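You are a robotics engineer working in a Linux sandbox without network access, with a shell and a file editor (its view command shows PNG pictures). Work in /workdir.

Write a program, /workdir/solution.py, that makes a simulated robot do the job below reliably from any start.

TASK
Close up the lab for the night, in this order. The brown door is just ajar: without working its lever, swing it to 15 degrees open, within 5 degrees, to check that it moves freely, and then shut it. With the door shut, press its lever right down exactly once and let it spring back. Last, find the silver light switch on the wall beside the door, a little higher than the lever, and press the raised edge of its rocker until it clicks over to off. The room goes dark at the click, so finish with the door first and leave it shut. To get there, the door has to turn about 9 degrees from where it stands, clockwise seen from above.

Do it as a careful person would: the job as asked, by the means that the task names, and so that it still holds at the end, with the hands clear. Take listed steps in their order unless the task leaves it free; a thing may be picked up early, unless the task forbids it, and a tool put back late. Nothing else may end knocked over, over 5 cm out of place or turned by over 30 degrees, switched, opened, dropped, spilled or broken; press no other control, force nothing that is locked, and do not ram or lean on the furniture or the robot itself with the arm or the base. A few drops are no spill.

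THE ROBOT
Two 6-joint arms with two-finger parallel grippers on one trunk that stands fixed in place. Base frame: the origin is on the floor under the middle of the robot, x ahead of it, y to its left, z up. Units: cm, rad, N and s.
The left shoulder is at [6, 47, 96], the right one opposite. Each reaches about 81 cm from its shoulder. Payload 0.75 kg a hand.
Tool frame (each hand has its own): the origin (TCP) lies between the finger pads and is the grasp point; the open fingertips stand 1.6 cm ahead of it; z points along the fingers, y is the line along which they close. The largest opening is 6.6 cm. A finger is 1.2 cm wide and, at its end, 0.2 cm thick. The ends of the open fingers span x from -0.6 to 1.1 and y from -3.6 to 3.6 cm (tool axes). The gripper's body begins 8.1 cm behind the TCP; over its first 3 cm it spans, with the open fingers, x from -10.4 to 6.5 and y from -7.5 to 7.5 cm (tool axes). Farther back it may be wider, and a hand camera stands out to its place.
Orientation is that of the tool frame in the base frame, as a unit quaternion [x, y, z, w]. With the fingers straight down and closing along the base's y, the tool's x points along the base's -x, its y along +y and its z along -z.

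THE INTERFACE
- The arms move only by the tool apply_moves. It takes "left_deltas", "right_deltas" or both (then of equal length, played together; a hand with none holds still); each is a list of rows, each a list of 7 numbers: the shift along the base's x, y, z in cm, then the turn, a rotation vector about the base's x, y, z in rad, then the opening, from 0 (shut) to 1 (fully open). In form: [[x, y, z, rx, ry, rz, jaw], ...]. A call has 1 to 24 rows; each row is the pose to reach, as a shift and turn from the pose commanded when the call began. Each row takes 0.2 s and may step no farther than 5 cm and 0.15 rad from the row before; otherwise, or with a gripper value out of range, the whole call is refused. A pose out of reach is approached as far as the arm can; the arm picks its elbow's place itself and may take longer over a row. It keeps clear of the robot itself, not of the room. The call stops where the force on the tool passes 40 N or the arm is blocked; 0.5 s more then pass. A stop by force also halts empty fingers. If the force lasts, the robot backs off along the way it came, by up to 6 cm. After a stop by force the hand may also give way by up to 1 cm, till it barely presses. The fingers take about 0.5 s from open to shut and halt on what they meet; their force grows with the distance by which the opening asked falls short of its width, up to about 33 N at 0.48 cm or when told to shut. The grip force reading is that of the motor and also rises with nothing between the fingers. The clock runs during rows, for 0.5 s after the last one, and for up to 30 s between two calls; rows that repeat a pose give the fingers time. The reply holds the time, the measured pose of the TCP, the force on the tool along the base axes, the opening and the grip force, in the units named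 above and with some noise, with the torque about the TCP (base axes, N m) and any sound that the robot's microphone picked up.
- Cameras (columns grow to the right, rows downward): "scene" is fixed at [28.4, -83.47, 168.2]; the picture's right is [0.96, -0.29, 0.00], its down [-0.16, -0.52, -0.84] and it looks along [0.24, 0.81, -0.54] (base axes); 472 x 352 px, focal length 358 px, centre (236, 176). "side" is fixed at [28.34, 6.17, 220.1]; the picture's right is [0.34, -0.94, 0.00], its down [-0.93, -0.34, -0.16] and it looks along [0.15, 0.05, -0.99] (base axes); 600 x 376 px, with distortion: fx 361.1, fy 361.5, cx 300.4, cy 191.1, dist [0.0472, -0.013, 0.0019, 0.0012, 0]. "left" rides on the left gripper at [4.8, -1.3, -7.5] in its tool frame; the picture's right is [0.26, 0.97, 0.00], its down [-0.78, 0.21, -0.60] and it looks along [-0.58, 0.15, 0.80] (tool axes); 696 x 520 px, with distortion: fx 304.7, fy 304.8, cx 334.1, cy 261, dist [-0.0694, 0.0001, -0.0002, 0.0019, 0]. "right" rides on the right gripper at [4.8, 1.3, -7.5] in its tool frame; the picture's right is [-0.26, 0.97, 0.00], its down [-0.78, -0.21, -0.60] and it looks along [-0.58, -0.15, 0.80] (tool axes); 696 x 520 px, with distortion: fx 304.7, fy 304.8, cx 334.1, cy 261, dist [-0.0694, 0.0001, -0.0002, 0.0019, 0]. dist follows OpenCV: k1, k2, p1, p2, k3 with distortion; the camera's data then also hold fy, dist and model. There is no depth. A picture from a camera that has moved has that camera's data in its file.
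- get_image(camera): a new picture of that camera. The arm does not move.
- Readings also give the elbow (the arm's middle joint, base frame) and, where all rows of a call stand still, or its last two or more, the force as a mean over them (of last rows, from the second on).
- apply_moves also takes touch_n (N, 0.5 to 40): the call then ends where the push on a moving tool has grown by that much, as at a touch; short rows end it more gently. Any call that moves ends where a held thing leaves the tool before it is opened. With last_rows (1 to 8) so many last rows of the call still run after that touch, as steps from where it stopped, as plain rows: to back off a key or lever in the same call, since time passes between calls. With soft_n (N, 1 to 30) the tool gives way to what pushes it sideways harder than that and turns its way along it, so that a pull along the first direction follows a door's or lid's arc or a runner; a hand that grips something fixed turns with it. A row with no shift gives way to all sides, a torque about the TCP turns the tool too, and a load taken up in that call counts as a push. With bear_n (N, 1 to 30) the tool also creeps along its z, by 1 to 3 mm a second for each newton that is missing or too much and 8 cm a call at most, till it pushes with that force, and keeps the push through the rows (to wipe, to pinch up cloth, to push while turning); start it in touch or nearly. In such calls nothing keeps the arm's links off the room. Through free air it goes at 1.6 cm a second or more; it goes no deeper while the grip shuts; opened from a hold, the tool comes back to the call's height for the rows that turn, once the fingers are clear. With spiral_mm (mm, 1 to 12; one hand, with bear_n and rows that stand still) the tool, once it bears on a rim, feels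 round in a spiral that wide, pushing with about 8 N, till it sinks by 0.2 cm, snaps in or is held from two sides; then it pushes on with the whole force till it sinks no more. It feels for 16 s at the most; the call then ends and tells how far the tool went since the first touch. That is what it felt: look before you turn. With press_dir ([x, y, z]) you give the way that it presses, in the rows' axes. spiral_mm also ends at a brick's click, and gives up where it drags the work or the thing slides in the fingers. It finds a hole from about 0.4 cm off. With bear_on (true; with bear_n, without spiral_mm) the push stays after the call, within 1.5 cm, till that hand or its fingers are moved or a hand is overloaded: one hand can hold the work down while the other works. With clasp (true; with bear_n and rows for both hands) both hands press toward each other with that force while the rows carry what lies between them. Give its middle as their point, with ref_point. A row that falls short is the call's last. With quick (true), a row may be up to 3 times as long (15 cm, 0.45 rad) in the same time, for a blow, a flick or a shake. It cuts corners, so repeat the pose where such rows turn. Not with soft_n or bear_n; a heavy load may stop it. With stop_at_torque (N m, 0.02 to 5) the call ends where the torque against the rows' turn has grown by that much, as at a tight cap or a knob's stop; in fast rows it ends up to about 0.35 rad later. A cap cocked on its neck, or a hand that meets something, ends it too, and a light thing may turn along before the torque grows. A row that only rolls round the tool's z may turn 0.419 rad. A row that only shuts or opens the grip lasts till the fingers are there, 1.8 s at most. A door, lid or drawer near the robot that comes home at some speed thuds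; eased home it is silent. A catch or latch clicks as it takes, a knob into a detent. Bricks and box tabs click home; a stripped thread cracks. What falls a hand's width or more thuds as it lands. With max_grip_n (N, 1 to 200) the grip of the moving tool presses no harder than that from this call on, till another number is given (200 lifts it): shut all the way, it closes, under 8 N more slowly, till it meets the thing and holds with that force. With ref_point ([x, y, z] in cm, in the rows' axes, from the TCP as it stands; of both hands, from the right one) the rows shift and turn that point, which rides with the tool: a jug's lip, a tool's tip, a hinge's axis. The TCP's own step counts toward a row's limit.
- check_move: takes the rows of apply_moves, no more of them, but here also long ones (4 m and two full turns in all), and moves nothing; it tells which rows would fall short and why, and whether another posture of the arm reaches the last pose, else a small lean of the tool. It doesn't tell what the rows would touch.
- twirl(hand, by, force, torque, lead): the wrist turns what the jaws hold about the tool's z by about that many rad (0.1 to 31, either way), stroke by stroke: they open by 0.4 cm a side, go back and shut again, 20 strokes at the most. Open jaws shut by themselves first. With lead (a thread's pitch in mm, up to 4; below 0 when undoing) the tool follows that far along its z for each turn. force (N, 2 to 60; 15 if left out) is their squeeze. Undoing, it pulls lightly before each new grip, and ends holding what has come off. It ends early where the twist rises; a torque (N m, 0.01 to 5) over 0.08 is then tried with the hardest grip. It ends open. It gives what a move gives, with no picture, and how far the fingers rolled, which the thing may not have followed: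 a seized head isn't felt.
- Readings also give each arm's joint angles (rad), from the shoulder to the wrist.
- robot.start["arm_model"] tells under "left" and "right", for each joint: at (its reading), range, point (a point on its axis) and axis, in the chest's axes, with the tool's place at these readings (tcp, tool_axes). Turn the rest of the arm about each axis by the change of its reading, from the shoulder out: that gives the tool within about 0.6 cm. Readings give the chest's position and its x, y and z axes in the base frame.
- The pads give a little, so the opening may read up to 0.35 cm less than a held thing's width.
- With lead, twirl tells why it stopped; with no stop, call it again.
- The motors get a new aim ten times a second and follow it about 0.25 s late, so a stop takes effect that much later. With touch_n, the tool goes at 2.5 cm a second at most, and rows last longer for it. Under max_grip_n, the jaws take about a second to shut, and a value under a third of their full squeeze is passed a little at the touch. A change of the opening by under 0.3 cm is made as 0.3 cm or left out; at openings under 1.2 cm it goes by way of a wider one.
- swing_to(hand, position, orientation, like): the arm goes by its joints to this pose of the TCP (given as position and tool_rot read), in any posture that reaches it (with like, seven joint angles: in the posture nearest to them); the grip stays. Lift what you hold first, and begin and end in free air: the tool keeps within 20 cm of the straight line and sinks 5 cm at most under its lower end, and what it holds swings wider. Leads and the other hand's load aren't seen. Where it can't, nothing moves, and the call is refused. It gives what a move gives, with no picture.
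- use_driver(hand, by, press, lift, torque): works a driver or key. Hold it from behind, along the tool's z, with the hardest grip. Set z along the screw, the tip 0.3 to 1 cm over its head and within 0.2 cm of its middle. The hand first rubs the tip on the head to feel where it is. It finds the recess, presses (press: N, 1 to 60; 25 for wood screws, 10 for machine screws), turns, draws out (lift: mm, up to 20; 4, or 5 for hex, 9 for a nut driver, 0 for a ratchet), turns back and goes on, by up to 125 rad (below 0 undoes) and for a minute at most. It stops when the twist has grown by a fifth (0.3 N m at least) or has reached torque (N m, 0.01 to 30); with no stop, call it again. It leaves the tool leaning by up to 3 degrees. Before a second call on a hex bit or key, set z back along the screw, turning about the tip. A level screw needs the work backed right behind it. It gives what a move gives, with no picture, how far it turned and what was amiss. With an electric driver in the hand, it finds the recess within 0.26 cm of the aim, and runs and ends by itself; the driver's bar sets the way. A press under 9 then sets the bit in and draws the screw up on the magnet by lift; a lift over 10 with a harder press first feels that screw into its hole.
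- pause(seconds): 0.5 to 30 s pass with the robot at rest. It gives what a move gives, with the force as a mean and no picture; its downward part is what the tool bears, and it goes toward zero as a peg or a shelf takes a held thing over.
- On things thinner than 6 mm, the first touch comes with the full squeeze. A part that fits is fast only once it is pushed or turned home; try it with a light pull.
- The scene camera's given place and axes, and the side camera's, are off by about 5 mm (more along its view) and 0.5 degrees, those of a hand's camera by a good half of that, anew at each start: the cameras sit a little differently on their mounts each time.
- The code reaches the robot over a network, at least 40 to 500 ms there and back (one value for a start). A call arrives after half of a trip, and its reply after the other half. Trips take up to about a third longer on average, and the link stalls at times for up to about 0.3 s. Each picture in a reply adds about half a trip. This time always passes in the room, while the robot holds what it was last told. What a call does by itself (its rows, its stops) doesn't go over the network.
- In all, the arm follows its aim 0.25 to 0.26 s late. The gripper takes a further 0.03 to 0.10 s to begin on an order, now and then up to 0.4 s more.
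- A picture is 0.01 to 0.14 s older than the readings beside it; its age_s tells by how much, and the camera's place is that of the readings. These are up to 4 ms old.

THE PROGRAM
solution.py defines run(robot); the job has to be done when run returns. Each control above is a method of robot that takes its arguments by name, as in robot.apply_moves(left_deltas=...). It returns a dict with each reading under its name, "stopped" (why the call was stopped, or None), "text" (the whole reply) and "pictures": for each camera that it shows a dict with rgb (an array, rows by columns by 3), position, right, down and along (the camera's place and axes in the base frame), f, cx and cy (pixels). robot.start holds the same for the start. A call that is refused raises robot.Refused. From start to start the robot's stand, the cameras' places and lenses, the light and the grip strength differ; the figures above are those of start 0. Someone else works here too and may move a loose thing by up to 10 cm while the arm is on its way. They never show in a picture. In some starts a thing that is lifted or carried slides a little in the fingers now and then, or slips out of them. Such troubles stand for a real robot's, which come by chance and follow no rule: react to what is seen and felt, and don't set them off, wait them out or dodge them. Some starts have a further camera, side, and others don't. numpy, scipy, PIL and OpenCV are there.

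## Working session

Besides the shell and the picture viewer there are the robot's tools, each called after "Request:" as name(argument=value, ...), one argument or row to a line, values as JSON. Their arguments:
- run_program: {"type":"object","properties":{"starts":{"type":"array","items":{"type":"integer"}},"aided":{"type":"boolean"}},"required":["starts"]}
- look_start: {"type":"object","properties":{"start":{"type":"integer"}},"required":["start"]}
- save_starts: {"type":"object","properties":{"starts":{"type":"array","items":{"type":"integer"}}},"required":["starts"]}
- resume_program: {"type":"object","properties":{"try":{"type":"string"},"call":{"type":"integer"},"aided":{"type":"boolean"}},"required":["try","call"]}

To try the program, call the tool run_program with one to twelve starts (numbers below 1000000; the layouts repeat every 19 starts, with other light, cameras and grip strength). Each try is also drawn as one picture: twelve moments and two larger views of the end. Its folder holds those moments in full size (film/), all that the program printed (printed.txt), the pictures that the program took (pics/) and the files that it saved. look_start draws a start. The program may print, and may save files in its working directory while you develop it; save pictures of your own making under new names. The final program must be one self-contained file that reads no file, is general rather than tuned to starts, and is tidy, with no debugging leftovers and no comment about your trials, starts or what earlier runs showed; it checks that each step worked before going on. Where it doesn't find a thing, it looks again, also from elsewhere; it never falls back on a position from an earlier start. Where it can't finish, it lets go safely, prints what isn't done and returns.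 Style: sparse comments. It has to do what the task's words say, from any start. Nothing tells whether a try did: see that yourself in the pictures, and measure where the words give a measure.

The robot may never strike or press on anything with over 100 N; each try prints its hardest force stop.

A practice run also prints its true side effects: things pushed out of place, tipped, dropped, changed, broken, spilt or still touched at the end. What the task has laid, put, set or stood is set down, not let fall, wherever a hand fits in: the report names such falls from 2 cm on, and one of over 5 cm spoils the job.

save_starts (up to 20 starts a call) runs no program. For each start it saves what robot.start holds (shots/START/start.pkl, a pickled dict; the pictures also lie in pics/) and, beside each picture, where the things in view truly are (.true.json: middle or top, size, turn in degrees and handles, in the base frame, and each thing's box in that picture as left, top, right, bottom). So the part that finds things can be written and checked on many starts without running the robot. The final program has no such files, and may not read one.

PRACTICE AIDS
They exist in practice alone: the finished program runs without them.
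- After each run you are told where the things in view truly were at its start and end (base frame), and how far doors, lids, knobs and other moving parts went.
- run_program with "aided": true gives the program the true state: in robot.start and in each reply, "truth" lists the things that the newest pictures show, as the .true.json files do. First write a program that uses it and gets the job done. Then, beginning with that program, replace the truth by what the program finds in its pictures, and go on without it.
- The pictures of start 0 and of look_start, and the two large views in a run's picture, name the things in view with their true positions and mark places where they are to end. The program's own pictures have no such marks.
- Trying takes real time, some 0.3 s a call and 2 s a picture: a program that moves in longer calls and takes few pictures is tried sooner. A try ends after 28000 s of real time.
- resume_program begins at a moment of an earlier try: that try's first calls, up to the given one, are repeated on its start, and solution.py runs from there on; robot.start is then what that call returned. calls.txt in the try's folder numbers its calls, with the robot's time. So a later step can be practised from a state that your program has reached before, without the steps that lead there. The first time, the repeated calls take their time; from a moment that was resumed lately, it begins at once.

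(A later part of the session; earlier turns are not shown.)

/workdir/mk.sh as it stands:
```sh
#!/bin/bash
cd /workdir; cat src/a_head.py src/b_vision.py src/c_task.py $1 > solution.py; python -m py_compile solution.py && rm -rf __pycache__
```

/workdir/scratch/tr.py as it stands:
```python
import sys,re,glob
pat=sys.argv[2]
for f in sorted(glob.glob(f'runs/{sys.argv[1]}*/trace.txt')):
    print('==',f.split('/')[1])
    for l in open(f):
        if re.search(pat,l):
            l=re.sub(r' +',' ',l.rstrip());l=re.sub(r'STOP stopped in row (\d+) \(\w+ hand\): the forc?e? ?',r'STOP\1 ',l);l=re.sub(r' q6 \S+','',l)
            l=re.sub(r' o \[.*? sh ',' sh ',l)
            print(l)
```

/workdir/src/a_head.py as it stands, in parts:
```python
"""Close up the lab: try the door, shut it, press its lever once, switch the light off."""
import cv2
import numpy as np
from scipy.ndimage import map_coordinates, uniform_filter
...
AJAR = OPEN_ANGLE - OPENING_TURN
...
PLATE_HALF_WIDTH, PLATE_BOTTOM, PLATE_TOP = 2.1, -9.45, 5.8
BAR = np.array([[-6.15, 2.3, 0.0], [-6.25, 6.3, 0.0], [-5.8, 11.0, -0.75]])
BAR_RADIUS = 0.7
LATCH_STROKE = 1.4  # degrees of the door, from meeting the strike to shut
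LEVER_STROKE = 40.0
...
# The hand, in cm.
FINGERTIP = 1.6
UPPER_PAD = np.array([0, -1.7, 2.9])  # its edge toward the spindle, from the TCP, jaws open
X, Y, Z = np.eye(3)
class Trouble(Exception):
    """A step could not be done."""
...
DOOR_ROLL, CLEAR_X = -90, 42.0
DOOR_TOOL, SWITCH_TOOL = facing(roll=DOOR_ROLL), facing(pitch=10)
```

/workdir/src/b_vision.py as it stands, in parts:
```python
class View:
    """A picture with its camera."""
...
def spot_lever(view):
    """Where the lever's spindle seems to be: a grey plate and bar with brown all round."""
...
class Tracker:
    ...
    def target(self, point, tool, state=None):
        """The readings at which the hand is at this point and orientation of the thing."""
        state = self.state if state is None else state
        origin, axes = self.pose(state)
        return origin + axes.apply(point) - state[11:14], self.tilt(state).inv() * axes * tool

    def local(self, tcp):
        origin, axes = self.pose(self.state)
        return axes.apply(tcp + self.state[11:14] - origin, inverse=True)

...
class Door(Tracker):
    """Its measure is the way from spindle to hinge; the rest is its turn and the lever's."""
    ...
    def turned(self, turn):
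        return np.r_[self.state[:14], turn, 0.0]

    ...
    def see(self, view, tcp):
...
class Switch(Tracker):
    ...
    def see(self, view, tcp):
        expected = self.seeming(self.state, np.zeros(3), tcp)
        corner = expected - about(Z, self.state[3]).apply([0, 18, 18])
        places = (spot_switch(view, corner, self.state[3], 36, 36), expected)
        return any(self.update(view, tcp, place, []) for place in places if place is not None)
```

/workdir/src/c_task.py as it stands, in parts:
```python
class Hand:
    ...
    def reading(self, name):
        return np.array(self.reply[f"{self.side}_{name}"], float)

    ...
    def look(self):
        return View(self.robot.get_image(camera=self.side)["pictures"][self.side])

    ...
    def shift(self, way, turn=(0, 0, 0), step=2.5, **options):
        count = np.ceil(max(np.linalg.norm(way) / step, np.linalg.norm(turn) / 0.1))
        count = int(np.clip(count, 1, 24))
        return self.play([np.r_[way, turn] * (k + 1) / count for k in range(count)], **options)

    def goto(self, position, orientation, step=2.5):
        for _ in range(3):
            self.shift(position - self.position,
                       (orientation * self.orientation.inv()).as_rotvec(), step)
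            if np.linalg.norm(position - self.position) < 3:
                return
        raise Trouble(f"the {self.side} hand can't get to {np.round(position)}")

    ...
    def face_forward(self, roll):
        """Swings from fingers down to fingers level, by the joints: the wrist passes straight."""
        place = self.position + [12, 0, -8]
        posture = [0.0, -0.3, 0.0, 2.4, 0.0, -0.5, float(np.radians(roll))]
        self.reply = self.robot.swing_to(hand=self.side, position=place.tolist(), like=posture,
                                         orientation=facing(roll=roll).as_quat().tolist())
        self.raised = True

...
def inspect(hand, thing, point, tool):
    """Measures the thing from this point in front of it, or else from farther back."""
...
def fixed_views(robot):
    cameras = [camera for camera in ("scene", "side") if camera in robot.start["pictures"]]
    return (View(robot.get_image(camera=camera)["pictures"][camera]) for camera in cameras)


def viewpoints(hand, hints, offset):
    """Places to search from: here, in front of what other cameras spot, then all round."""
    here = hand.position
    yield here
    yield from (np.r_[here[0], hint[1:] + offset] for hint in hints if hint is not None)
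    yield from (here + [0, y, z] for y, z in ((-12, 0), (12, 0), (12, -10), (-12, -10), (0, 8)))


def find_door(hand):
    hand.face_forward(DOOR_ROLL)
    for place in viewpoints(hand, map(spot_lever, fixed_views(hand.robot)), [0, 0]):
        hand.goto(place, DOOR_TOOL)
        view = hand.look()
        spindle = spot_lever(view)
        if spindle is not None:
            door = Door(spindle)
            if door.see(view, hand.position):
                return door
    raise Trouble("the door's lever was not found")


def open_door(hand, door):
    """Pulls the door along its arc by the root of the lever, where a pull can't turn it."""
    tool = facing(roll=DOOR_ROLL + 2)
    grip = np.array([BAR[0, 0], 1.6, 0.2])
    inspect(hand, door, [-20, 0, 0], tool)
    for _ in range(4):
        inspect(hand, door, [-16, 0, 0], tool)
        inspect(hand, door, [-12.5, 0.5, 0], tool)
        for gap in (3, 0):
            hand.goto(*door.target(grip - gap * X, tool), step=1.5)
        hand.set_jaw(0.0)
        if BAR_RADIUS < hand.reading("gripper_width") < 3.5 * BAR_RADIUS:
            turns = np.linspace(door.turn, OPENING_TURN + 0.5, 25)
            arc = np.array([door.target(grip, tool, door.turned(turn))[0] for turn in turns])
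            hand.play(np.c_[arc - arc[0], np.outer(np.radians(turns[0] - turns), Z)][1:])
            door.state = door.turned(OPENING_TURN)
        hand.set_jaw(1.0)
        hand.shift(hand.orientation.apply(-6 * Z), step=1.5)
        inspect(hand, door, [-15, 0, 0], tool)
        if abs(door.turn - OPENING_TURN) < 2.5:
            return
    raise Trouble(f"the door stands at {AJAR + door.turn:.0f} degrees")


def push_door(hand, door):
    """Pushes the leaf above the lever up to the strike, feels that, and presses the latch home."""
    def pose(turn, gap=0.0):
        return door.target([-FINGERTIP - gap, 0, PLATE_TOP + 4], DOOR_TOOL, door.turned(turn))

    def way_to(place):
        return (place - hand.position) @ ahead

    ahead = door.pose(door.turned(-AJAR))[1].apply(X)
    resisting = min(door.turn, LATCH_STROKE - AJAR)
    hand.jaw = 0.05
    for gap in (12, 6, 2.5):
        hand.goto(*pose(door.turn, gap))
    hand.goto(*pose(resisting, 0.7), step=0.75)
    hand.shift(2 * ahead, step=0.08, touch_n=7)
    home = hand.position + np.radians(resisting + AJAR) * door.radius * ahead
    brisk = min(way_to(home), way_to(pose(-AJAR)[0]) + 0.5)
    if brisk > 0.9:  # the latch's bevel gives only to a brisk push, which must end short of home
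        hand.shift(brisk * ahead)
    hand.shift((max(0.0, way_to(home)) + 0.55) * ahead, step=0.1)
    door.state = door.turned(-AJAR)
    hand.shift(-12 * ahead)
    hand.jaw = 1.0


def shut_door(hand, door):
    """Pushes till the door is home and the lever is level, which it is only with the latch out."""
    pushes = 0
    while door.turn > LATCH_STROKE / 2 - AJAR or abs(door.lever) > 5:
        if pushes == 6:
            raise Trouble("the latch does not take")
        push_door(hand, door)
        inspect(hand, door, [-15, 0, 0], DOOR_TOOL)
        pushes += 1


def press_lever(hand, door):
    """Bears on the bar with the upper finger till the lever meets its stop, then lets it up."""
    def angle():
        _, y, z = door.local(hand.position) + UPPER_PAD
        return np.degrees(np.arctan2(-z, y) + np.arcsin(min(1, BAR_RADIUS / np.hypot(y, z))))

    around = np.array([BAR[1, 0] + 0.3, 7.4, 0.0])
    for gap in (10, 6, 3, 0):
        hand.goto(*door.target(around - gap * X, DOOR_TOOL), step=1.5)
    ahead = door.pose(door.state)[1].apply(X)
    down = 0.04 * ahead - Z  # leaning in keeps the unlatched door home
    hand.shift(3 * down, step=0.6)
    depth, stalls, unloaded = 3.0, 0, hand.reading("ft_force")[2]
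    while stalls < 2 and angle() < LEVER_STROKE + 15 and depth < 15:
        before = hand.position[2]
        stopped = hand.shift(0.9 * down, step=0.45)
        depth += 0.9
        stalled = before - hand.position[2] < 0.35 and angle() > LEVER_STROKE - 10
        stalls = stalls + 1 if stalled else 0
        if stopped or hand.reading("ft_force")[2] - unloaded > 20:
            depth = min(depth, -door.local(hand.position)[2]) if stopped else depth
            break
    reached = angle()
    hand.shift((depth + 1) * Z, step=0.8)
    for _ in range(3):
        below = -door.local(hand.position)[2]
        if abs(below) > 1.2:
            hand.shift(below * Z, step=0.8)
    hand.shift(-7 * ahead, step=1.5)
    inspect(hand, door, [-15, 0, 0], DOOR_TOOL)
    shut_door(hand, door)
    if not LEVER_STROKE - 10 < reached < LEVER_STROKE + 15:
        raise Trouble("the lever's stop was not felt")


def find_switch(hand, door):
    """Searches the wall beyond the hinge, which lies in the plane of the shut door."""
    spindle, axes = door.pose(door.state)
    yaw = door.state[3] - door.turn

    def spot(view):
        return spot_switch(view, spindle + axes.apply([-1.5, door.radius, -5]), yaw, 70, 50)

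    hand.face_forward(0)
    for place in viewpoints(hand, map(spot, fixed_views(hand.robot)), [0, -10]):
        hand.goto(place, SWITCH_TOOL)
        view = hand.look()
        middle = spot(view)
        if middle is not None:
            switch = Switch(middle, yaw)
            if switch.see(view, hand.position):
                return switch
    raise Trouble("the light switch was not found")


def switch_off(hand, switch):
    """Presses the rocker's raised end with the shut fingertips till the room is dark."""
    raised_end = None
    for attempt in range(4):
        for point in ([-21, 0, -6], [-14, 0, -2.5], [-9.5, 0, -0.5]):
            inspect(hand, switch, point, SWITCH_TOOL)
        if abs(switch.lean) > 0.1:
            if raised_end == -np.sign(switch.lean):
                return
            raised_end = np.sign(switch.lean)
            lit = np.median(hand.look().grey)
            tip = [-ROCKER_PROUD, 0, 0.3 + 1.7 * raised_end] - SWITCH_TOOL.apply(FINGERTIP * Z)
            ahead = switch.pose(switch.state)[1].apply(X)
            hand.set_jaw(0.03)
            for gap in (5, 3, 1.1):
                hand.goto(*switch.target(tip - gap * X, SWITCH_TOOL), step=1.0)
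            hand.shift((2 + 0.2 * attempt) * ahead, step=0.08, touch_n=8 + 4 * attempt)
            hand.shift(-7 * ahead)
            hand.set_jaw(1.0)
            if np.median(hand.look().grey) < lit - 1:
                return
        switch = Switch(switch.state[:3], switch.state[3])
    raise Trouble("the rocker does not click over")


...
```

```bash
cd /workdir && python - <<'E'
s=open('src/c_task.py').read()
a=s.index('def push_door');b=s.index('def shut_door')
s=s[:a]+'''def push_door(hand, door):
    """Pushes the leaf above the lever up to the strike, feels that, and presses the latch home."""
    def pose(turn, gap=0.0):
        return door.target([-PUSH_REACH - gap, 0, PLATE_TOP + 4], DOOR_TOOL, door.turned(turn))

    ahead = door.pose(door.turned(-AJAR))[1].apply(X)
    resisting = min(door.turn, LATCH_STROKE - AJAR)
    hand.jaw = 0.05
    for gap in (12, 6, 3):
        hand.goto(*pose(door.turn, gap))
    hand.goto(*pose(resisting, 1.0), step=0.75)
    hand.shift(2 * ahead, step=0.08, touch_n=7)
    felt = hand.position @ ahead + np.radians(resisting + AJAR) * door.radius
    home = min(felt, pose(-AJAR)[0] @ ahead + 0.5)

    def way_left():
        return max(0.0, home - hand.position @ ahead)

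    # The latch's bevel gives only to a brisk push; the last bit is eased home.
    for _ in range(3):
        if way_left() > 1.0:
            hand.shift((way_left() + 0.4) * ahead)
    hand.shift((way_left() + 1.0) * ahead, step=0.1)
    door.state = door.turned(-AJAR)
    hand.shift(-12 * ahead)
    hand.jaw = 1.0


'''+s[b:]
a=s.index('def viewpoints');b=s.index('def open_door')
s=s[:a]+'''def viewpoints(hand, hints, offset):
    """Places to search from: in front of what other pictures show, then all round."""
    here = hand.position
    yield from (np.r_[here[0], hint[1:] + offset] for hint in hints if hint is not None)
    yield from (here + [0, y, z] for z in (-4, -14, 6) for y in (0, -12, 12))


def find_door(hand):
    views = chain([View(hand.robot.start["pictures"][hand.side])], fixed_views(hand.robot))
    hand.face_forward(DOOR_ROLL)
    for place in viewpoints(hand, map(spot_lever, views), [0, 0]):
        hand.goto(place, DOOR_TOOL)
        view = hand.look()
        spindle = spot_lever(view)
        if spindle is not None:
            door = Door(spindle)
            if door.see(view, hand.position):
                return door
    raise Trouble("the door's lever was not found")


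'''+s[b:]
open('src/c_task.py','w').write(s)
s=open('src/a_head.py').read()
s=s.replace("FINGERTIP = 1.6\n","FINGERTIP, PUSH_REACH = 1.6, 1.2\n").replace("LATCH_STROKE = 1.4","LATCH_STROKE = 1.5").replace("import cv2\n","from itertools import chain\n\nimport cv2\n")
open('src/a_head.py','w').write(s)
E
python scratch/tr.py 014_start[03] 'press_lever|switch_off' | cut -c1-150
cat src/z_debug.py > src/z_shut.py; cat >> src/z_shut.py <<'E'
def press_lever(h,d): raise Trouble('test')
E
./mk.sh src/z_shut.py
```

```text
== 014_start0
47 press_lever:457 t81.2 p [ 59.56 -41.47 101.17] loc [-16.17 7.36 -0.55] F [-6. -2. 4.] w 6.59 [-0.0, -0.0, 7.0]
48 press_lever:457 t82.4 p [ 63.55 -41.21 101.37] loc [-12.18 7.6 -0.35] F [-15. -2. 2.] w 6.59 [-0.0, -0.0, 7.0]
49 press_lever:457 t83.6 p [ 66.93 -41.4 101.69] loc [-8.8 7.4 -0.03] F [-17. -1. 3.] w 6.59 [-0.0, -0.0, 7.0]
50 press_lever:457 t84.6 p [ 69.8 -41.35 101.67] loc [-5.93 7.44 -0.05] F [-17. -2. 2.] w 6.59 [-0.0, -0.0, 7.0]
51 press_lever:460 t86.4 p [ 70.11 -41.38 99.37] loc [-5.62 7.41 -2.35] F [-2. 0. 7.] w 6.6 [0.0, 0.1, 7.0]
52 press_lever:464 t87.6 p [ 70.17 -41.32 98.7 ] loc [-5.56 7.47 -3.02] F [-4. 0. 8.] w 6.6 [-0.0, 6.1, 7.0]
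53 press_lever:464 t88.8 p [ 70.19 -41.31 97.93] loc [-5.54 7.48 -3.79] F [-2. 1. 8.] w 6.6 [-0.0, 12.8, 7.0]
54 press_lever:464 t90.0 p [ 70.22 -41.33 97.12] loc [-5.51 7.46 -4.6 ] F [-2. 1. 9.] w 6.6 [-0.0, 19.9, 7.0]
55 press_lever:464 t91.2 p [ 70.23 -41.35 96.23] loc [-5.5 7.44 -5.49] F [-6. -0. 9.] w 6.6 [-0.0, 26.8, 7.0]
56 press_lever:464 t92.4 p [ 70.23 -41.31 95.14] loc [-5.5 7.48 -6.58] F [-12. 0. 9.] w 6.6 [-0.0, 33.9, 7.0]
57 press_lever:464 t93.6 p [ 70.23 -41.22 94.25] loc [-5.5 7.57 -7.47] F [-12. -0. 10.] w 6.6 [-0.0, 38.2, 7.0]
58 press_lever:464 t94.8 p [ 70.25 -40.97 93.61] loc [-5.48 7.82 -8.11] F [-13. 1. 11.] w 6.6 [-0.0, 40.0, 7.0]
59 press_lever:464 t96.1 p [ 70.32 -40.67 93.22] loc [-5.41 8.12 -8.5 ] F [-15. 2. 13.] w 6.6 [-0.0, 40.0, 7.0]
60 press_lever:464 t97.3 p [ 70.42 -40.4 92.9 ] loc [-5.3 8.39 -8.82] F [-14. 2. 16.] w 6.6 [-0.0, 40.0, 7.0]
61 press_lever:464 t98.5 p [ 70.54 -40.17 92.62] loc [-5.18 8.61 -9.1 ] F [-15. 2. 18.] w 6.6 [-0.0, 40.0, 7.0]
62 press_lever:472 t102.5 p [ 70.53 -41.33 99.78] loc [-5.2 7.45 -1.94] F [ -2. 0. -10.] w 6.59 thud [-0.0, -0.0, 7.0]
63 press_lever:476 t103.7 p [ 70.66 -41.3 101.73] loc [-5.07 7.48 0.01] F [ -1. -1. -10.] w 6.59 [-0.0, -0.0, 7.0]
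64 press_lever:477 t105.3 p [ 63.97 -41.62 102.97] loc [-11.76 7.19 1.25] F [18. 2. -5.] w 6.59 [-0.0, -0.0, 7.0]
65 press_lever:478 t106.7 p [ 60.7 -48.54 102. ] loc [-15.06 0.29 0.28] F [16. 0. -6.] w 6.59 [-0.0, -0.0, 7.0]
71 switch_off:509 t117.1 p [ 52.36 48.92 112.16] loc [-21.36 -0.3 -6.7 ] F [-12. -2. -0.] w 6.6 [-0.0, -0.0, 7.0]
73 switch_off:509 t118.7 p [ 60.12 49.62 116.39] loc [-13.82 0.09 -2.66] F [-14. -2. -2.] w 6.6 [-0.0, -0.0, 7.0]
75 switch_off:509 t120.1 p [ 64.66 49.82 118.55] loc [-9.43 0.26 -0.66] F [-15. -1. -3.] w 6.6 [-0.0, -0.0, 7.0]
78 switch_off:517 t122.3 p [ 64.76 49.81 118.61] loc [-9.41 0.24 -0.73] F [-10. -0. -0.] w 0.16 [-0.0, -0.0, 7.0]
79 switch_off:519 t123.7 p [ 66.94 49.63 120.96] loc [-7.23 0.04 1.62] F [-16. -0. -4.] w 0.16 [-0.0, -0.0, 7.0]
80 switch_off:519 t124.7 p [ 68.92 49.65 121.1 ] loc [-5.25 0.05 1.76] F [-17. 1. -5.] w 0.16 [-0.0, -0.0, 7.0]
81 switch_off:519 t125.7 p [ 70.86 49.68 121. ] loc [-3.31 0.07 1.66] F [-18. -0. -4.] w 0.16 [-0.0, -0.0, 7.0]
82 switch_off:520 t128.3 p [ 71.53 49.67 120.95] loc [-2.64 0.06 1.61] F [-2. 1. 0.] w 0.16 STOP10 click [-0.0, -0.0, -7.0]
83 switch_off:521 t129.5 p [ 65.12 49.45 120.2 ] loc [-9.05 -0.12 0.86] F [17. 1. 2.] w 0.16 [-0.0, -0.0, -7.0]
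84 switch_off:522 t131.3 p [ 64.99 49.54 120.18] loc [-9.18 -0.03 0.84] F [15. 0. 1.] w 6.6 [-0.0, -0.0, -7.0]
== 014_start3
47 press_lever:457 t88.7 p [ 58.79 -41.65 101.65] loc [-16.19 7.18 -0.38] F [-3. -2. 5.] w 6.59 [-0.0, -0.0, 7.0]
48 press_lever:457 t89.9 p [ 62.74 -41.27 101.73] loc [-12.24 7.52 -0.3 ] F [-13. 0. 3.] w 6.59 [-0.0, -0.0, 7.0]
49 press_lever:457 t91.0 p [ 66.13 -41.29 101.91] loc [-8.85 7.46 -0.12] F [-14. -1. 3.] w 6.59 [-0.0, -0.0, 7.0]
50 press_lever:457 t92.0 p [ 69.04 -41.34 102. ] loc [-5.94 7.38 -0.03] F [-15. -2. 2.] w 6.59 [-0.0, -0.0, 7.0]
51 press_lever:460 t93.8 p [ 69.4 -41.46 99.63] loc [-5.58 7.26 -2.4 ] F [-2. -1. 7.] w 6.61 [0.0, 0.1, 7.0]
52 press_lever:464 t94.9 p [ 69.44 -41.44 99.1 ] loc [-5.54 7.28 -2.93] F [1. 0. 8.] w 6.61 [0.0, 4.9, 7.0]
53 press_lever:464 t96.1 p [ 69.45 -41.41 98.36] loc [-5.53 7.31 -3.67] F [-0. 1. 8.] w 6.61 [-0.0, 11.6, 7.0]
54 press_lever:464 t97.2 p [ 69.48 -41.42 97.46] loc [-5.5 7.3 -4.57] F [-1. -0. 8.] w 6.61 [0.0, 19.8, 7.0]
55 press_lever:464 t98.4 p [ 69.51 -41.35 96.5 ] loc [-5.47 7.37 -5.53] F [-4. 0. 9.] w 6.61 [0.0, 27.1, 7.0]
56 press_lever:464 t99.5 p [ 69.48 -41.2 95.51] loc [-5.5 7.52 -6.52] F [-8. 0. 10.] w 6.61 [0.0, 33.2, 7.0]
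57 press_lever:464 t100.7 p [ 69.48 -41.05 94.43] loc [-5.5 7.67 -7.6 ] F [-11. 0. 10.] w 6.61 [0.0, 38.5, 7.0]
58 press_lever:464 t101.9 p [ 69.53 -40.85 93.88] loc [-5.44 7.87 -8.15] F [-11. 1. 11.] w 6.61 [0.0, 40.0, 7.0]
59 press_lever:464 t103.0 p [ 69.63 -40.51 93.45] loc [-5.34 8.21 -8.58] F [-11. 2. 12.] w 6.61 [-0.0, 40.0, 7.0]
60 press_lever:464 t104.2 p [ 69.73 -40.16 93.02] loc [-5.24 8.55 -9.01] F [-10. 3. 14.] w 6.61 [-0.0, 40.0, 7.0]
61 press_lever:464 t105.4 p [ 69.82 -39.93 92.75] loc [-5.14 8.78 -9.28] F [-8. 5. 16.] w 6.61 [-0.0, 40.0, 7.0]
62 press_lever:464 t106.5 p [ 69.91 -39.61 92.36] loc [-5.05 9.1 -9.67] F [-11. 5. 19.] w 6.61 [-0.0, 40.0, 7.0]
63 press_lever:464 t107.7 p [ 70.01 -39.43 92.11] loc [-4.95 9.28 -9.92] F [-8. 6. 21.] w 6.61 [0.0, 40.0, 7.0]
64 press_lever:464 t108.8 p [ 70.08 -39.09 91.72] loc [ -4.88 9.62 -10.31] F [-12. 7. 24.] w 6.61 [-0.0, 40.0, 7.0]
65 press_lever:464 t110.0 p [ 70.24 -38.79 91.33] loc [ -4.71 9.92 -10.7 ] F [-13. 8. 27.] w 6.61 [-0.0, 40.0, 7.0]
66 press_lever:472 t114.8 p [ 70.01 -41.27 100.27] loc [-4.97 7.44 -1.76] F [-1. 0. -9.] w 6.59 thud [-0.0, -0.0, 7.0]
67 press_lever:476 t116.0 p [ 70.08 -41.27 102.09] loc [-4.9 7.44 0.06] F [ 0. -0. -9.] w 6.59 [-0.0, -0.0, 7.0]
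68 press_lever:477 t117.5 p [ 63.43 -41.58 103.29] loc [-11.55 7.2 1.26] F [16. 3. -5.] w 6.59 [-0.0, -0.0, 7.0]
69 press_lever:478 t118.9 p [ 59.99 -48.59 102.37] loc [-15.07 0.23 0.34] F [15. 1. -6.] w 6.59 [-0.0, -0.0, 7.0]
75 switch_off:509 t129.7 p [ 51.8 51.91 112.35] loc [-21.37 -0.26 -6.66] F [-11. -4. -2.] w 6.61 [-0.0, -0.0, 7.0]
77 switch_off:509 t131.3 p [ 59.67 52.17 116.36] loc [-13.98 0.3 -2.75] F [-14. -0. -4.] w 6.61 [-0.0, -0.0, 7.0]
79 switch_off:509 t132.6 p [ 64.34 51.87 118.62] loc [-9.37 0.06 -0.62] F [-16. -0. -4.] w 6.61 [-0.0, -0.0, 7.0]
82 switch_off:517 t134.7 p [ 64.48 51.84 118.68] loc [-9.26 -0.04 -0.69] F [-10. 1. 1.] w 0.11 [-0.0, -0.0, 7.0]
83 switch_off:519 t136.0 p [ 66.46 51.67 121.08] loc [-7.28 -0.2 1.71] F [-17. -2. -5.] w 0.11 [-0.0, -0.0, 7.0]
84 switch_off:519 t137.2 p [ 68.57 51.89 121.04] loc [-5.17 0.04 1.67] F [-18. -2. -6.] w 0.11 [-0.0, -0.0, 7.0]
85 switch_off:519 t138.2 p [ 70.44 52.05 120.95] loc [-3.3 0.21 1.58] F [-19. -1. -4.] w 0.11 [-0.0, -0.0, 7.0]
86 switch_off:520 t141.9 p [ 71.53 52.03 120.94] loc [-2.21 0.2 1.57] F [2. 1. 3.] w 0.11 STOP16 click [-0.0, -0.0, -7.0]
87 switch_off:521 t143.1 p [ 65.09 51.97 120.32] loc [-8.65 0.09 0.95] F [18. 1. 3.] w 0.11 [-0.0, -0.0, -7.0]
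88 switch_off:522 t144.8 p [ 64.96 51.94 120.28] loc [-8.78 0.06 0.91] F [13. 0. -1.] w 6.61 [-0.0, -0.0, -7.0]
```

Request:
run_program(
  starts=[0,1,3,9,13,15],
  aided=true,
)

```text
start 0: the program ran to its end; ended at 56 s after 28 calls; force stops 1, the hardest at 40 N; side effects: none; picture: runs/015_start0/film.png
truly, at the start (base frame, cm): door middle [73.1, -15.0, 99.9], turned to 6.0 degrees (shut 0.0, open 100.0); door lever middle [70.1, -43.7, 102.1], turned to -0.0 degrees (shut 0.0, open 40.0); light switch rocker middle [73.4, 50.0, 119.3], turned to 7.0 degrees (shut -7.0, open 7.0)
truly, at the end (base frame, cm): door middle [77.2, -15.0, 99.9], turned to -0.0 degrees (shut 0.0, open 100.0); door lever middle [77.2, -43.9, 102.1], turned to -0.0 degrees (shut 0.0, open 40.0); light switch rocker middle [73.4, 50.0, 119.3], turned to 7.0 degrees (shut -7.0, open 7.0)
truly, parts that move: door turns from 0 (shut) to 100 (open) degrees: 6 at the start, 0 to 14.5 on the way, -0 at the end; door lever turns from 0 (shut) to 40 (open) degrees: -0 at the start, -0 to 0.5 on the way, -0 at the end; light switch rocker turns from -7 (shut) to 7 (open) degrees: 7 at the start, 7 to 7 on the way, 7 at the end
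Stopped, as test. Not done: press the lever, switch the light off.

start 1: the program ran to its end; ended at 54 s after 28 calls; force stops 1, the hardest at 40 N; side effects: none; picture: runs/015_start1/film.png
truly, at the start (base frame, cm): door middle [73.1, -25.0, 99.9], turned to 6.0 degrees (shut 0.0, open 100.0); door lever middle [70.1, -53.7, 102.1], turned to -0.0 degrees (shut 0.0, open 40.0); light switch rocker middle [73.4, 40.0, 119.3], turned to 7.0 degrees (shut -7.0, open 7.0)
truly, at the end (base frame, cm): door middle [77.2, -25.0, 99.9], turned to -0.0 degrees (shut 0.0, open 100.0); door lever middle [77.2, -53.9, 102.1], turned to -0.0 degrees (shut 0.0, open 40.0); light switch rocker middle [73.4, 40.0, 119.3], turned to 7.0 degrees (shut -7.0, open 7.0)
truly, parts that move: door turns from 0 (shut) to 100 (open) degrees: 6 at the start, 0 to 14.8 on the way, -0 at the end; door lever turns from 0 (shut) to 40 (open) degrees: -0 at the start, -0 to -0 on the way, -0 at the end; light switch rocker turns from -7 (shut) to 7 (open) degrees: 7 at the start, 7 to 7 on the way, 7 at the end
Stopped, as test. Not done: press the lever, switch the light off.

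start 3: the program ran to its end; ended at 58 s after 28 calls; force stops 1, the hardest at 40 N; side effects: none; picture: runs/015_start3/film.png
truly, at the start (base frame, cm): door middle [73.1, -15.0, 99.9], turned to 6.0 degrees (shut 0.0, open 100.0); door lever middle [70.1, -43.7, 102.1], turned to -0.0 degrees (shut 0.0, open 40.0); light switch rocker middle [73.4, 50.0, 119.3], turned to 7.0 degrees (shut -7.0, open 7.0)
truly, at the end (base frame, cm): door middle [77.2, -15.0, 99.9], turned to -0.0 degrees (shut 0.0, open 100.0); door lever middle [77.2, -43.9, 102.1], turned to -0.0 degrees (shut 0.0, open 40.0); light switch rocker middle [73.4, 50.0, 119.3], turned to 7.0 degrees (shut -7.0, open 7.0)
truly, parts that move: door turns from 0 (shut) to 100 (open) degrees: 6 at the start, 0 to 14.5 on the way, -0 at the end; door lever turns from 0 (shut) to 40 (open) degrees: -0 at the start, -0 to -0 on the way, -0 at the end; light switch rocker turns from -7 (shut) to 7 (open) degrees: 7 at the start, 7 to 7 on the way, 7 at the end
Stopped, as test. Not done: press the lever, switch the light off.

start 9: the program ran to its end; ended at 63 s after 28 calls; force stops 1, the hardest at 40 N; side effects: none; picture: runs/015_start9/film.png
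truly, at the start (base frame, cm): door middle [73.1, -25.0, 99.9], turned to 6.0 degrees (shut 0.0, open 100.0); door lever middle [70.1, -53.7, 102.1], turned to -0.0 degrees (shut 0.0, open 40.0); light switch rocker middle [73.4, 40.0, 119.3], turned to 7.0 degrees (shut -7.0, open 7.0)
truly, at the end (base frame, cm): door middle [77.2, -25.0, 99.9], turned to -0.0 degrees (shut 0.0, open 100.0); door lever middle [77.2, -53.9, 102.1], turned to -0.0 degrees (shut 0.0, open 40.0); light switch rocker middle [73.4, 40.0, 119.3], turned to 7.0 degrees (shut -7.0, open 7.0)
truly, parts that move: door turns from 0 (shut) to 100 (open) degrees: 6 at the start, -0 to 14.3 on the way, -0 at the end; door lever turns from 0 (shut) to 40 (open) degrees: -0 at the start, -0 to 26.5 on the way, -0 at the end; light switch rocker turns from -7 (shut) to 7 (open) degrees: 7 at the start, 7 to 7 on the way, 7 at the end
Stopped, as test. Not done: press the lever, switch the light off.

start 13: the program ran to its end; ended at 63 s after 36 calls; force stops 1, the hardest at 40 N; side effects: none; picture: runs/015_start13/film.png
truly, at the start (base frame, cm): door middle [73.1, -20.0, 99.9], turned to 6.0 degrees (shut 0.0, open 100.0); door lever middle [70.1, -48.7, 102.1], turned to -0.0 degrees (shut 0.0, open 40.0); light switch rocker middle [73.4, 45.0, 119.3], turned to 7.0 degrees (shut -7.0, open 7.0)
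truly, at the end (base frame, cm): door middle [77.2, -20.0, 99.9], turned to -0.0 degrees (shut 0.0, open 100.0); door lever middle [77.2, -48.9, 102.1], turned to -0.0 degrees (shut 0.0, open 40.0); light switch rocker middle [73.4, 45.0, 119.3], turned to 7.0 degrees (shut -7.0, open 7.0)
truly, parts that move: door turns from 0 (shut) to 100 (open) degrees: 6 at the start, -0 to 14.3 on the way, -0 at the end; door lever turns from 0 (shut) to 40 (open) degrees: -0 at the start, -0 to 26.5 on the way, -0 at the end; light switch rocker turns from -7 (shut) to 7 (open) degrees: 7 at the start, 7 to 7 on the way, 7 at the end
Stopped, as test. Not done: press the lever, switch the light off.

start 15: the program ran to its end; ended at 69 s after 28 calls; force stops 1, the hardest at 40 N; side effects: none; picture: runs/015_start15/film.png
truly, at the start (base frame, cm): door middle [73.1, -20.0, 99.9], turned to 6.0 degrees (shut 0.0, open 100.0); door lever middle [70.1, -48.7, 102.1], turned to -0.0 degrees (shut 0.0, open 40.0); light switch rocker middle [73.4, 45.0, 119.3], turned to 7.0 degrees (shut -7.0, open 7.0)
truly, at the end (base frame, cm): door middle [77.2, -20.0, 99.9], turned to -0.0 degrees (shut 0.0, open 100.0); door lever middle [77.2, -48.9, 102.1], turned to -0.0 degrees (shut 0.0, open 40.0); light switch rocker middle [73.4, 45.0, 119.3], turned to 7.0 degrees (shut -7.0, open 7.0)
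truly, parts that move: door turns from 0 (shut) to 100 (open) degrees: 6 at the start, 0 to 14.5 on the way, -0 at the end; door lever turns from 0 (shut) to 40 (open) degrees: -0 at the start, -0 to 2 on the way, -0 at the end; light switch rocker turns from -7 (shut) to 7 (open) degrees: 7 at the start, 7 to 7 on the way, 7 at the end
Stopped, as test. Not done: press the lever, switch the light off.
```

```bash
cd /workdir && python scratch/tr.py 015 'push_door:4(2[89]|3[0-9])' | cut -c1-150; grep -n "touch_n=7" solution.py; python scratch/tr.py 015 'see Door' | awk '{print}' | grep -E "==|\[ ?(8|9)\." | cut -c1-100
```

```text
== 015_start0
23 push_door:436 t43.6 p [ 72.95 -48.55 109.37] loc [15.34 1.83 7.82] F [23. 1. -1.] w 0.39 STOP1 click, thud [0.0, -0.0, 7.0]
24 push_door:437 t48.2 p [ 73.88 -48.6 111.58] loc [16.25 2.02 10.03] F [-38. 0. -5.] w 0.36 [-0.0, -0.0, 7.0]
25 push_door:439 t49.8 p [ 62.76 -48.6 110.47] loc [-12.8 0.16 8.92] F [17. 0. -1.] w 0.39 [-0.0, -0.0, 7.0]
== 015_start1
23 push_door:436 t42.9 p [ 73.49 -56.34 109.8 ] loc [15.99 1.79 7.95] F [21. -2. -2.] w 0.42 STOP1 click, thud [0.0, -0.0, 7.0]
24 push_door:437 t47.1 p [ 74.27 -56.52 111.91] loc [16.79 1.81 10.06] F [-27. 2. -1.] w 0.42 [-0.0, -0.0, 7.0]
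25 push_door:439 t48.7 p [ 63.13 -56.6 110.87] loc [-12.68 -0.09 9.02] F [15. -2. -1.] w 0.42 [-0.0, -0.0, 7.0]
== 015_start13
31 push_door:436 t51.3 p [ 73.06 -52.89 109.91] loc [15.36 1.71 8.12] F [20. -1. -1.] w 0.33 STOP1 click [0.4, 26.5, 7.0]
32 push_door:437 t55.9 p [ 74.11 -52.99 111.96] loc [16.41 1.85 10.17] F [-38. 1. -3.] w 0.3 thud [-0.0, -0.0, 7.0]
33 push_door:439 t57.5 p [ 62.97 -53.19 110.69] loc [-12.31 0.02 8.9 ] F [15. -1. -0.] w 0.33 [-0.0, -0.0, 7.0]
== 015_start15
23 push_door:436 t55.4 p [ 73.14 -50.95 109.63] loc [15.68 1.82 7.77] F [22. -0. -1.] w 0.3 STOP1 click, thud [0.0, -0.0, 7.0]
24 push_door:437 t60.2 p [ 74.06 -51.12 111.87] loc [16.62 1.87 10.01] F [-24. -0. -4.] w 0.3 [-0.0, -0.0, 7.0]
25 push_door:439 t62.4 p [ 62.81 -51.16 110.7 ] loc [-12.34 0.1 8.84] F [17. -1. -0.] w 0.3 [-0.0, -0.0, 7.0]
== 015_start3
23 push_door:436 t46.1 p [ 72.82 -48.34 109.84] loc [15.92 1.96 7.88] F [21. -0. -1.] w 0.34 STOP1 click, thud [0.0, -0.0, 7.0]
24 push_door:437 t50.4 p [ 73.68 -48.34 111.84] loc [16.75 2.17 9.88] F [-36. -1. -4.] w 0.34 [-0.0, -0.0, 7.0]
25 push_door:439 t52.0 p [ 62.52 -48.36 110.77] loc [-12.03 0.24 8.81] F [17. 2. -1.] w 0.34 [-0.0, -0.0, 7.0]
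== 015_start9
23 push_door:436 t50.5 p [ 72.3 -58.07 110.49] loc [15.75 1.56 8.13] F [21. -4. -1.] w 0.3 STOP1 click [0.4, 26.5, 7.0]
24 push_door:437 t55.1 p [ 73.27 -58.11 112.28] loc [16.7 1.74 9.92] F [-29. 4. -3.] w 0.3 thud [-0.0, -0.0, 7.0]
25 push_door:439 t56.9 p [ 62.15 -58.42 111.29] loc [-12.07 -0.3 8.93] F [17. -3. -0.] w 0.3 [-0.0, -0.0, 7.0]
426:    hand.shift(2 * ahead, step=0.08, touch_n=7)
== 015_start0
 see Door True sh [0.05 0.01 0.07] m 69.89 [ 8.85 -0.27] [1. 1. 1. 1. 0.8 0.9]
== 015_start1
 see Door True sh [ 0.04 -0.07 -0.14] m 70.31 [ 9.02 -0.19] [1. 1. 1. 1. 0.9 1. ]
== 015_start13
 see Door True sh [ 0.03 -0.24 0.11] m 67.53 [ 9.02 -0.19] [1. 1. 1. 1. 0.9 1. ]
== 015_start15
 see Door True sh [ 0.04 -0.13 -0.35] m 68.63 [ 8.89 -0.16] [1. 1. 1. 1. 0.9 1. ]
== 015_start3
 see Door True sh [ 0.03 -0.06 0.01] m 67.80 [9.05 0.21] [1. 1. 1. 1. 0.9 0.9]
== 015_start9
 see Door True sh [0.02 0.01 0.01] m 67.73 [ 9. -0.2] [1. 1. 1. 1. 0.8 1. ]
```

```bash
cd /workdir && python - <<'E'
s=open('src/c_task.py').read()
a=s.index('def press_lever');b=s.index('def find_switch')
s=s[:a]+'''def press_lever(hand, door):
    """Bears on the bar with the upper finger till the lever meets its stop, then lets it up."""
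    def angle():
        _, y, z = door.local(hand.position) + UPPER_PAD
        return np.degrees(np.arctan2(-z, y) + np.arcsin(min(1, BAR_RADIUS / np.hypot(y, z))))

    around = np.array([BAR[1, 0] + 0.3, 7.2, 0.0])
    for gap in (10, 6, 3, 0):
        hand.goto(*door.target(around - gap * X, DOOR_TOOL), step=1.5)
    ahead = door.pose(door.state)[1].apply(X)
    down = 0.04 * ahead - Z  # leaning in keeps the unlatched door home
    hand.shift(3 * down, step=0.6)
    angles, unloaded = [angle()], hand.reading("ft_force")[2]
    for _ in range(14):
        blocked = hand.shift(0.9 * down, step=0.45) or hand.reading("ft_force")[2] > unloaded + 20
        angles.append(angle())
        at_stop = angles[-1] > LEVER_STROKE - 10 and (blocked or np.ptp(angles[-3:]) < 3)
        if at_stop or blocked or angles[-1] > LEVER_STROKE + 15:
            break
    for _ in range(5):
        below = -door.local(hand.position)[2]
        if below > 1.2:
            hand.shift((below - 0.5) * Z, step=1.0)
    hand.shift(-7 * ahead, step=1.5)
    inspect(hand, door, [-15, 0, 0], DOOR_TOOL)
    shut_door(hand, door)
    if not at_stop:
        raise Trouble("the lever's stop was not felt")


'''+s[b:]
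s=s.replace('''            for gap in (5, 3, 1.1):
                hand.goto(*switch.target(tip - gap * X, SWITCH_TOOL), step=1.0)
            hand.shift((2 + 0.2 * attempt) * ahead, step=0.08, touch_n=8 + 4 * attempt)
''','''            for gap in (5.5, 3.5, 1.6):
                hand.goto(*switch.target(tip - gap * X, SWITCH_TOOL), step=1.0)
            for _ in range(2):
                if hand.shift(1.5 * ahead, step=0.08, touch_n=8 + 4 * attempt):
                    break
''')
s=s.replace("(way_left() + 0.4) * ahead","(way_left() + 0.5) * ahead").replace("PLATE_TOP + 4]","PLATE_TOP + 4.5]")
open('src/c_task.py','w').write(s)
E
./mk.sh src/z_debug.py
```

```text
(no output)
```

Request:
run_program(
  starts=[101,202,303,404,505,606,707,808],
)

```text
start 101: the program did not end by itself; ended at 12 s after 5 calls; force stops 0; side effects: none; picture: runs/016_start101/film.png
truly, at the start (base frame, cm): door middle [73.1, -15.0, 99.9], turned to 6.0 degrees (shut 0.0, open 100.0); door lever middle [70.1, -43.7, 102.1], turned to -0.0 degrees (shut 0.0, open 40.0); light switch rocker middle [73.4, 50.0, 119.3], turned to 7.0 degrees (shut -7.0, open 7.0)
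truly, at the end (base frame, cm): door middle [73.1, -15.0, 99.9], turned to 6.0 degrees (shut 0.0, open 100.0); door lever middle [70.1, -43.7, 102.1], turned to -0.0 degrees (shut 0.0, open 40.0); light switch rocker middle [73.4, 50.0, 119.3], turned to 7.0 degrees (shut -7.0, open 7.0)
truly, parts that move: door turns from 0 (shut) to 100 (open) degrees: 6 at the start, 6 to 6 on the way, 6 at the end; door lever turns from 0 (shut) to 40 (open) degrees: -0 at the start, -0 to -0 on the way, -0 at the end; light switch rocker turns from -7 (shut) to 7 (open) degrees: 7 at the start, 7 to 7 on the way, 7 at the end

start 202: the program ran to its end; ended at 122 s after 71 calls; force stops 1, the hardest at 40 N; side effects: none; picture: runs/016_start202/film.png
truly, at the start (base frame, cm): door middle [73.1, -20.0, 99.9], turned to 6.0 degrees (shut 0.0, open 100.0); door lever middle [70.1, -48.7, 102.1], turned to -0.0 degrees (shut 0.0, open 40.0); light switch rocker middle [73.4, 45.0, 119.3], turned to 7.0 degrees (shut -7.0, open 7.0)
truly, at the end (base frame, cm): door middle [77.2, -20.0, 99.9], turned to 0.0 degrees (shut 0.0, open 100.0); door lever middle [77.2, -48.9, 102.1], turned to -0.0 degrees (shut 0.0, open 40.0); light switch rocker middle [73.4, 45.0, 119.3], turned to -6.9 degrees (shut -7.0, open 7.0)
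truly, parts that move: door turns from 0 (shut) to 100 (open) degrees: 6 at the start, -0 to 14.6 on the way, 0 at the end; door lever turns from 0 (shut) to 40 (open) degrees: -0 at the start, -0 to 40 on the way, -0 at the end; light switch rocker turns from -7 (shut) to 7 (open) degrees: 7 at the start, -7 to 7 on the way, -6.9 at the end
Done.

start 303: the program ran to its end; ended at 118 s after 69 calls; force stops 1, the hardest at 40 N; side effects: none; picture: runs/016_start303/film.png
truly, at the start (base frame, cm): door middle [73.1, -20.0, 99.9], turned to 6.0 degrees (shut 0.0, open 100.0); door lever middle [70.1, -48.7, 102.1], turned to -0.0 degrees (shut 0.0, open 40.0); light switch rocker middle [73.4, 45.0, 119.3], turned to 7.0 degrees (shut -7.0, open 7.0)
truly, at the end (base frame, cm): door middle [77.2, -20.0, 99.9], turned to 0.0 degrees (shut 0.0, open 100.0); door lever middle [77.2, -48.9, 102.1], turned to -0.0 degrees (shut 0.0, open 40.0); light switch rocker middle [73.4, 45.0, 119.3], turned to -7.0 degrees (shut -7.0, open 7.0)
truly, parts that move: door turns from 0 (shut) to 100 (open) degrees: 6 at the start, -0 to 14.6 on the way, 0 at the end; door lever turns from 0 (shut) to 40 (open) degrees: -0 at the start, -0 to 40 on the way, -0 at the end; light switch rocker turns from -7 (shut) to 7 (open) degrees: 7 at the start, -7 to 7 on the way, -7 at the end
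Done.

start 404: the program ran to its end; ended at 149 s after 69 calls; force stops 2, the hardest at 40 N; side effects: none; picture: runs/016_start404/film.png
truly, at the start (base frame, cm): door middle [73.1, -20.0, 99.9], turned to 6.0 degrees (shut 0.0, open 100.0); door lever middle [70.1, -48.7, 102.1], turned to -0.0 degrees (shut 0.0, open 40.0); light switch rocker middle [73.4, 45.0, 119.3], turned to 7.0 degrees (shut -7.0, open 7.0)
truly, at the end (base frame, cm): door middle [77.2, -20.0, 99.9], turned to 0.0 degrees (shut 0.0, open 100.0); door lever middle [77.2, -48.9, 102.1], turned to -0.0 degrees (shut 0.0, open 40.0); light switch rocker middle [73.4, 45.0, 119.3], turned to -7.0 degrees (shut -7.0, open 7.0)
truly, parts that move: door turns from 0 (shut) to 100 (open) degrees: 6 at the start, 0 to 14.4 on the way, 0 at the end; door lever turns from 0 (shut) to 40 (open) degrees: -0 at the start, -0 to 40 on the way, -0 at the end; light switch rocker turns from -7 (shut) to 7 (open) degrees: 7 at the start, -7 to 7 on the way, -7 at the end
Done.

start 505: the program ran to its end; ended at 118 s after 68 calls; force stops 1, the hardest at 40 N; side effects: none; picture: runs/016_start505/film.png
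truly, at the start (base frame, cm): door middle [73.1, -20.0, 99.9], turned to 6.0 degrees (shut 0.0, open 100.0); door lever middle [70.1, -48.7, 102.1], turned to -0.0 degrees (shut 0.0, open 40.0); light switch rocker middle [73.4, 45.0, 119.3], turned to 7.0 degrees (shut -7.0, open 7.0)
truly, at the end (base frame, cm): door middle [77.2, -20.0, 99.9], turned to -0.0 degrees (shut 0.0, open 100.0); door lever middle [77.2, -48.9, 102.1], turned to -0.0 degrees (shut 0.0, open 40.0); light switch rocker middle [73.4, 45.0, 119.3], turned to -7.0 degrees (shut -7.0, open 7.0)
truly, parts that move: door turns from 0 (shut) to 100 (open) degrees: 6 at the start, -0 to 14.8 on the way, -0 at the end; door lever turns from 0 (shut) to 40 (open) degrees: -0 at the start, -0 to 40 on the way, -0 at the end; light switch rocker turns from -7 (shut) to 7 (open) degrees: 7 at the start, -7 to 7 on the way, -7 at the end
Done.

start 606: the program ran to its end; ended at 124 s after 67 calls; force stops 1, the hardest at 40 N; side effects: none; picture: runs/016_start606/film.png
truly, at the start (base frame, cm): door middle [73.1, -20.0, 99.9], turned to 6.0 degrees (shut 0.0, open 100.0); door lever middle [70.1, -48.7, 102.1], turned to -0.0 degrees (shut 0.0, open 40.0); light switch rocker middle [73.4, 45.0, 119.3], turned to 7.0 degrees (shut -7.0, open 7.0)
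truly, at the end (base frame, cm): door middle [77.2, -20.0, 99.9], turned to -0.0 degrees (shut 0.0, open 100.0); door lever middle [77.2, -48.9, 102.1], turned to -0.0 degrees (shut 0.0, open 40.0); light switch rocker middle [73.4, 45.0, 119.3], turned to -7.0 degrees (shut -7.0, open 7.0)
truly, parts that move: door turns from 0 (shut) to 100 (open) degrees: 6 at the start, 0 to 14.4 on the way, -0 at the end; door lever turns from 0 (shut) to 40 (open) degrees: -0 at the start, -0 to 40 on the way, -0 at the end; light switch rocker turns from -7 (shut) to 7 (open) degrees: 7 at the start, -7 to 7 on the way, -7 at the end
Done.

start 707: the program ran to its end; ended at 105 s after 66 calls; force stops 1, the hardest at 40 N; side effects: none; picture: runs/016_start707/film.png
truly, at the start (base frame, cm): door middle [73.1, -25.0, 99.9], turned to 6.0 degrees (shut 0.0, open 100.0); door lever middle [70.1, -53.7, 102.1], turned to -0.0 degrees (shut 0.0, open 40.0); light switch rocker middle [73.4, 40.0, 119.3], turned to 7.0 degrees (shut -7.0, open 7.0)
truly, at the end (base frame, cm): door middle [77.2, -25.0, 99.9], turned to -0.0 degrees (shut 0.0, open 100.0); door lever middle [77.2, -53.9, 102.1], turned to -0.0 degrees (shut 0.0, open 40.0); light switch rocker middle [73.4, 40.0, 119.3], turned to -7.0 degrees (shut -7.0, open 7.0)
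truly, parts that move: door turns from 0 (shut) to 100 (open) degrees: 6 at the start, -0 to 14.8 on the way, -0 at the end; door lever turns from 0 (shut) to 40 (open) degrees: -0 at the start, -0 to 40 on the way, -0 at the end; light switch rocker turns from -7 (shut) to 7 (open) degrees: 7 at the start, -7 to 7 on the way, -7 at the end
Done.

start 808: the program ran to its end; ended at 122 s after 67 calls; force stops 1, the hardest at 40 N; side effects: none; picture: runs/016_start808/film.png
truly, at the start (base frame, cm): door middle [73.1, -20.0, 99.9], turned to 6.0 degrees (shut 0.0, open 100.0); door lever middle [70.1, -48.7, 102.1], turned to -0.0 degrees (shut 0.0, open 40.0); light switch rocker middle [73.4, 45.0, 119.3], turned to 7.0 degrees (shut -7.0, open 7.0)
truly, at the end (base frame, cm): door middle [77.2, -20.0, 99.9], turned to -0.0 degrees (shut 0.0, open 100.0); door lever middle [77.2, -48.9, 102.1], turned to -0.0 degrees (shut 0.0, open 40.0); light switch rocker middle [73.4, 45.0, 119.3], turned to -7.0 degrees (shut -7.0, open 7.0)
truly, parts that move: door turns from 0 (shut) to 100 (open) degrees: 6 at the start, -0 to 14.5 on the way, -0 at the end; door lever turns from 0 (shut) to 40 (open) degrees: -0 at the start, -0 to 40 on the way, -0 at the end; light switch rocker turns from -7 (shut) to 7 (open) degrees: 7 at the start, -7 to 7 on the way, -7 at the end
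Done.
```

```bash
cd /workdir && ls -la runs/016_start101 runs/016_start101/pics; cat runs/016_start101/calls.txt | cut -c1-300; echo ---; cat runs/016_start101/printed.txt; cat runs/016_start101/trace.txt; free -m; nproc; cat /sys/fs/cgroup/memory.max /sys/fs/cgroup/memory.peak /sys/fs/cgroup/memory.events 2>/dev/null
```

```text
runs/016_start101:
total 880
drwxr-xr-x  4 agent agent   4096 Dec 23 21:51 .
drwxr-xr-x 50 agent agent   4096 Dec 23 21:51 ..
-rw-r--r--  1 agent agent     95 Jan  1  1970 calls.txt
drwxr-xr-x  2 agent agent   4096 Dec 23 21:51 film
-rw-r--r--  1 agent agent 851198 Jan  1  1970 film.png
drwxr-xr-x  2 agent agent   4096 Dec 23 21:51 pics
-rw-r--r--  1 agent agent      0 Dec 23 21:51 printed.txt
-rw-r--r--  1 agent agent  25591 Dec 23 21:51 solution.py

runs/016_start101/pics:
total 2488
drwxr-xr-x 2 agent agent   4096 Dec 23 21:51 .
drwxr-xr-x 4 agent agent   4096 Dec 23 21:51 ..
-rw-r--r-- 1 agent agent    275 Jan  1  1970 000_left.json
-rw-r--r-- 1 agent agent 411344 Jan  1  1970 000_left.png
-rw-r--r-- 1 agent agent    278 Jan  1  1970 000_right.json
-rw-r--r-- 1 agent agent 506361 Jan  1  1970 000_right.png
-rw-r--r-- 1 agent agent    195 Jan  1  1970 000_scene.json
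-rw-r--r-- 1 agent agent 258814 Jan  1  1970 000_scene.png
-rw-r--r-- 1 agent agent    273 Jan  1  1970 000_side.json
-rw-r--r-- 1 agent agent 320296 Jan  1  1970 000_side.png
-rw-r--r-- 1 agent agent    274 Jan  1  1970 004_right.json
-rw-r--r-- 1 agent agent 502599 Jan  1  1970 004_right.png
-rw-r--r-- 1 agent agent    276 Jan  1  1970 007_right.json
-rw-r--r-- 1 agent agent 501350 Jan  1  1970 007_right.png
1 3.8 s swing_to
2 6.3 s apply_moves
3 6.6 s get_image
4 11.5 s apply_moves
5 11.8 s get_image
---
               total        used        free      shared  buff/cache   available
Mem:            3984         344        3612          13         246        3640
Swap:              0           0           0
2cat: runs/016_start101/trace.txt: No such file or directory
```

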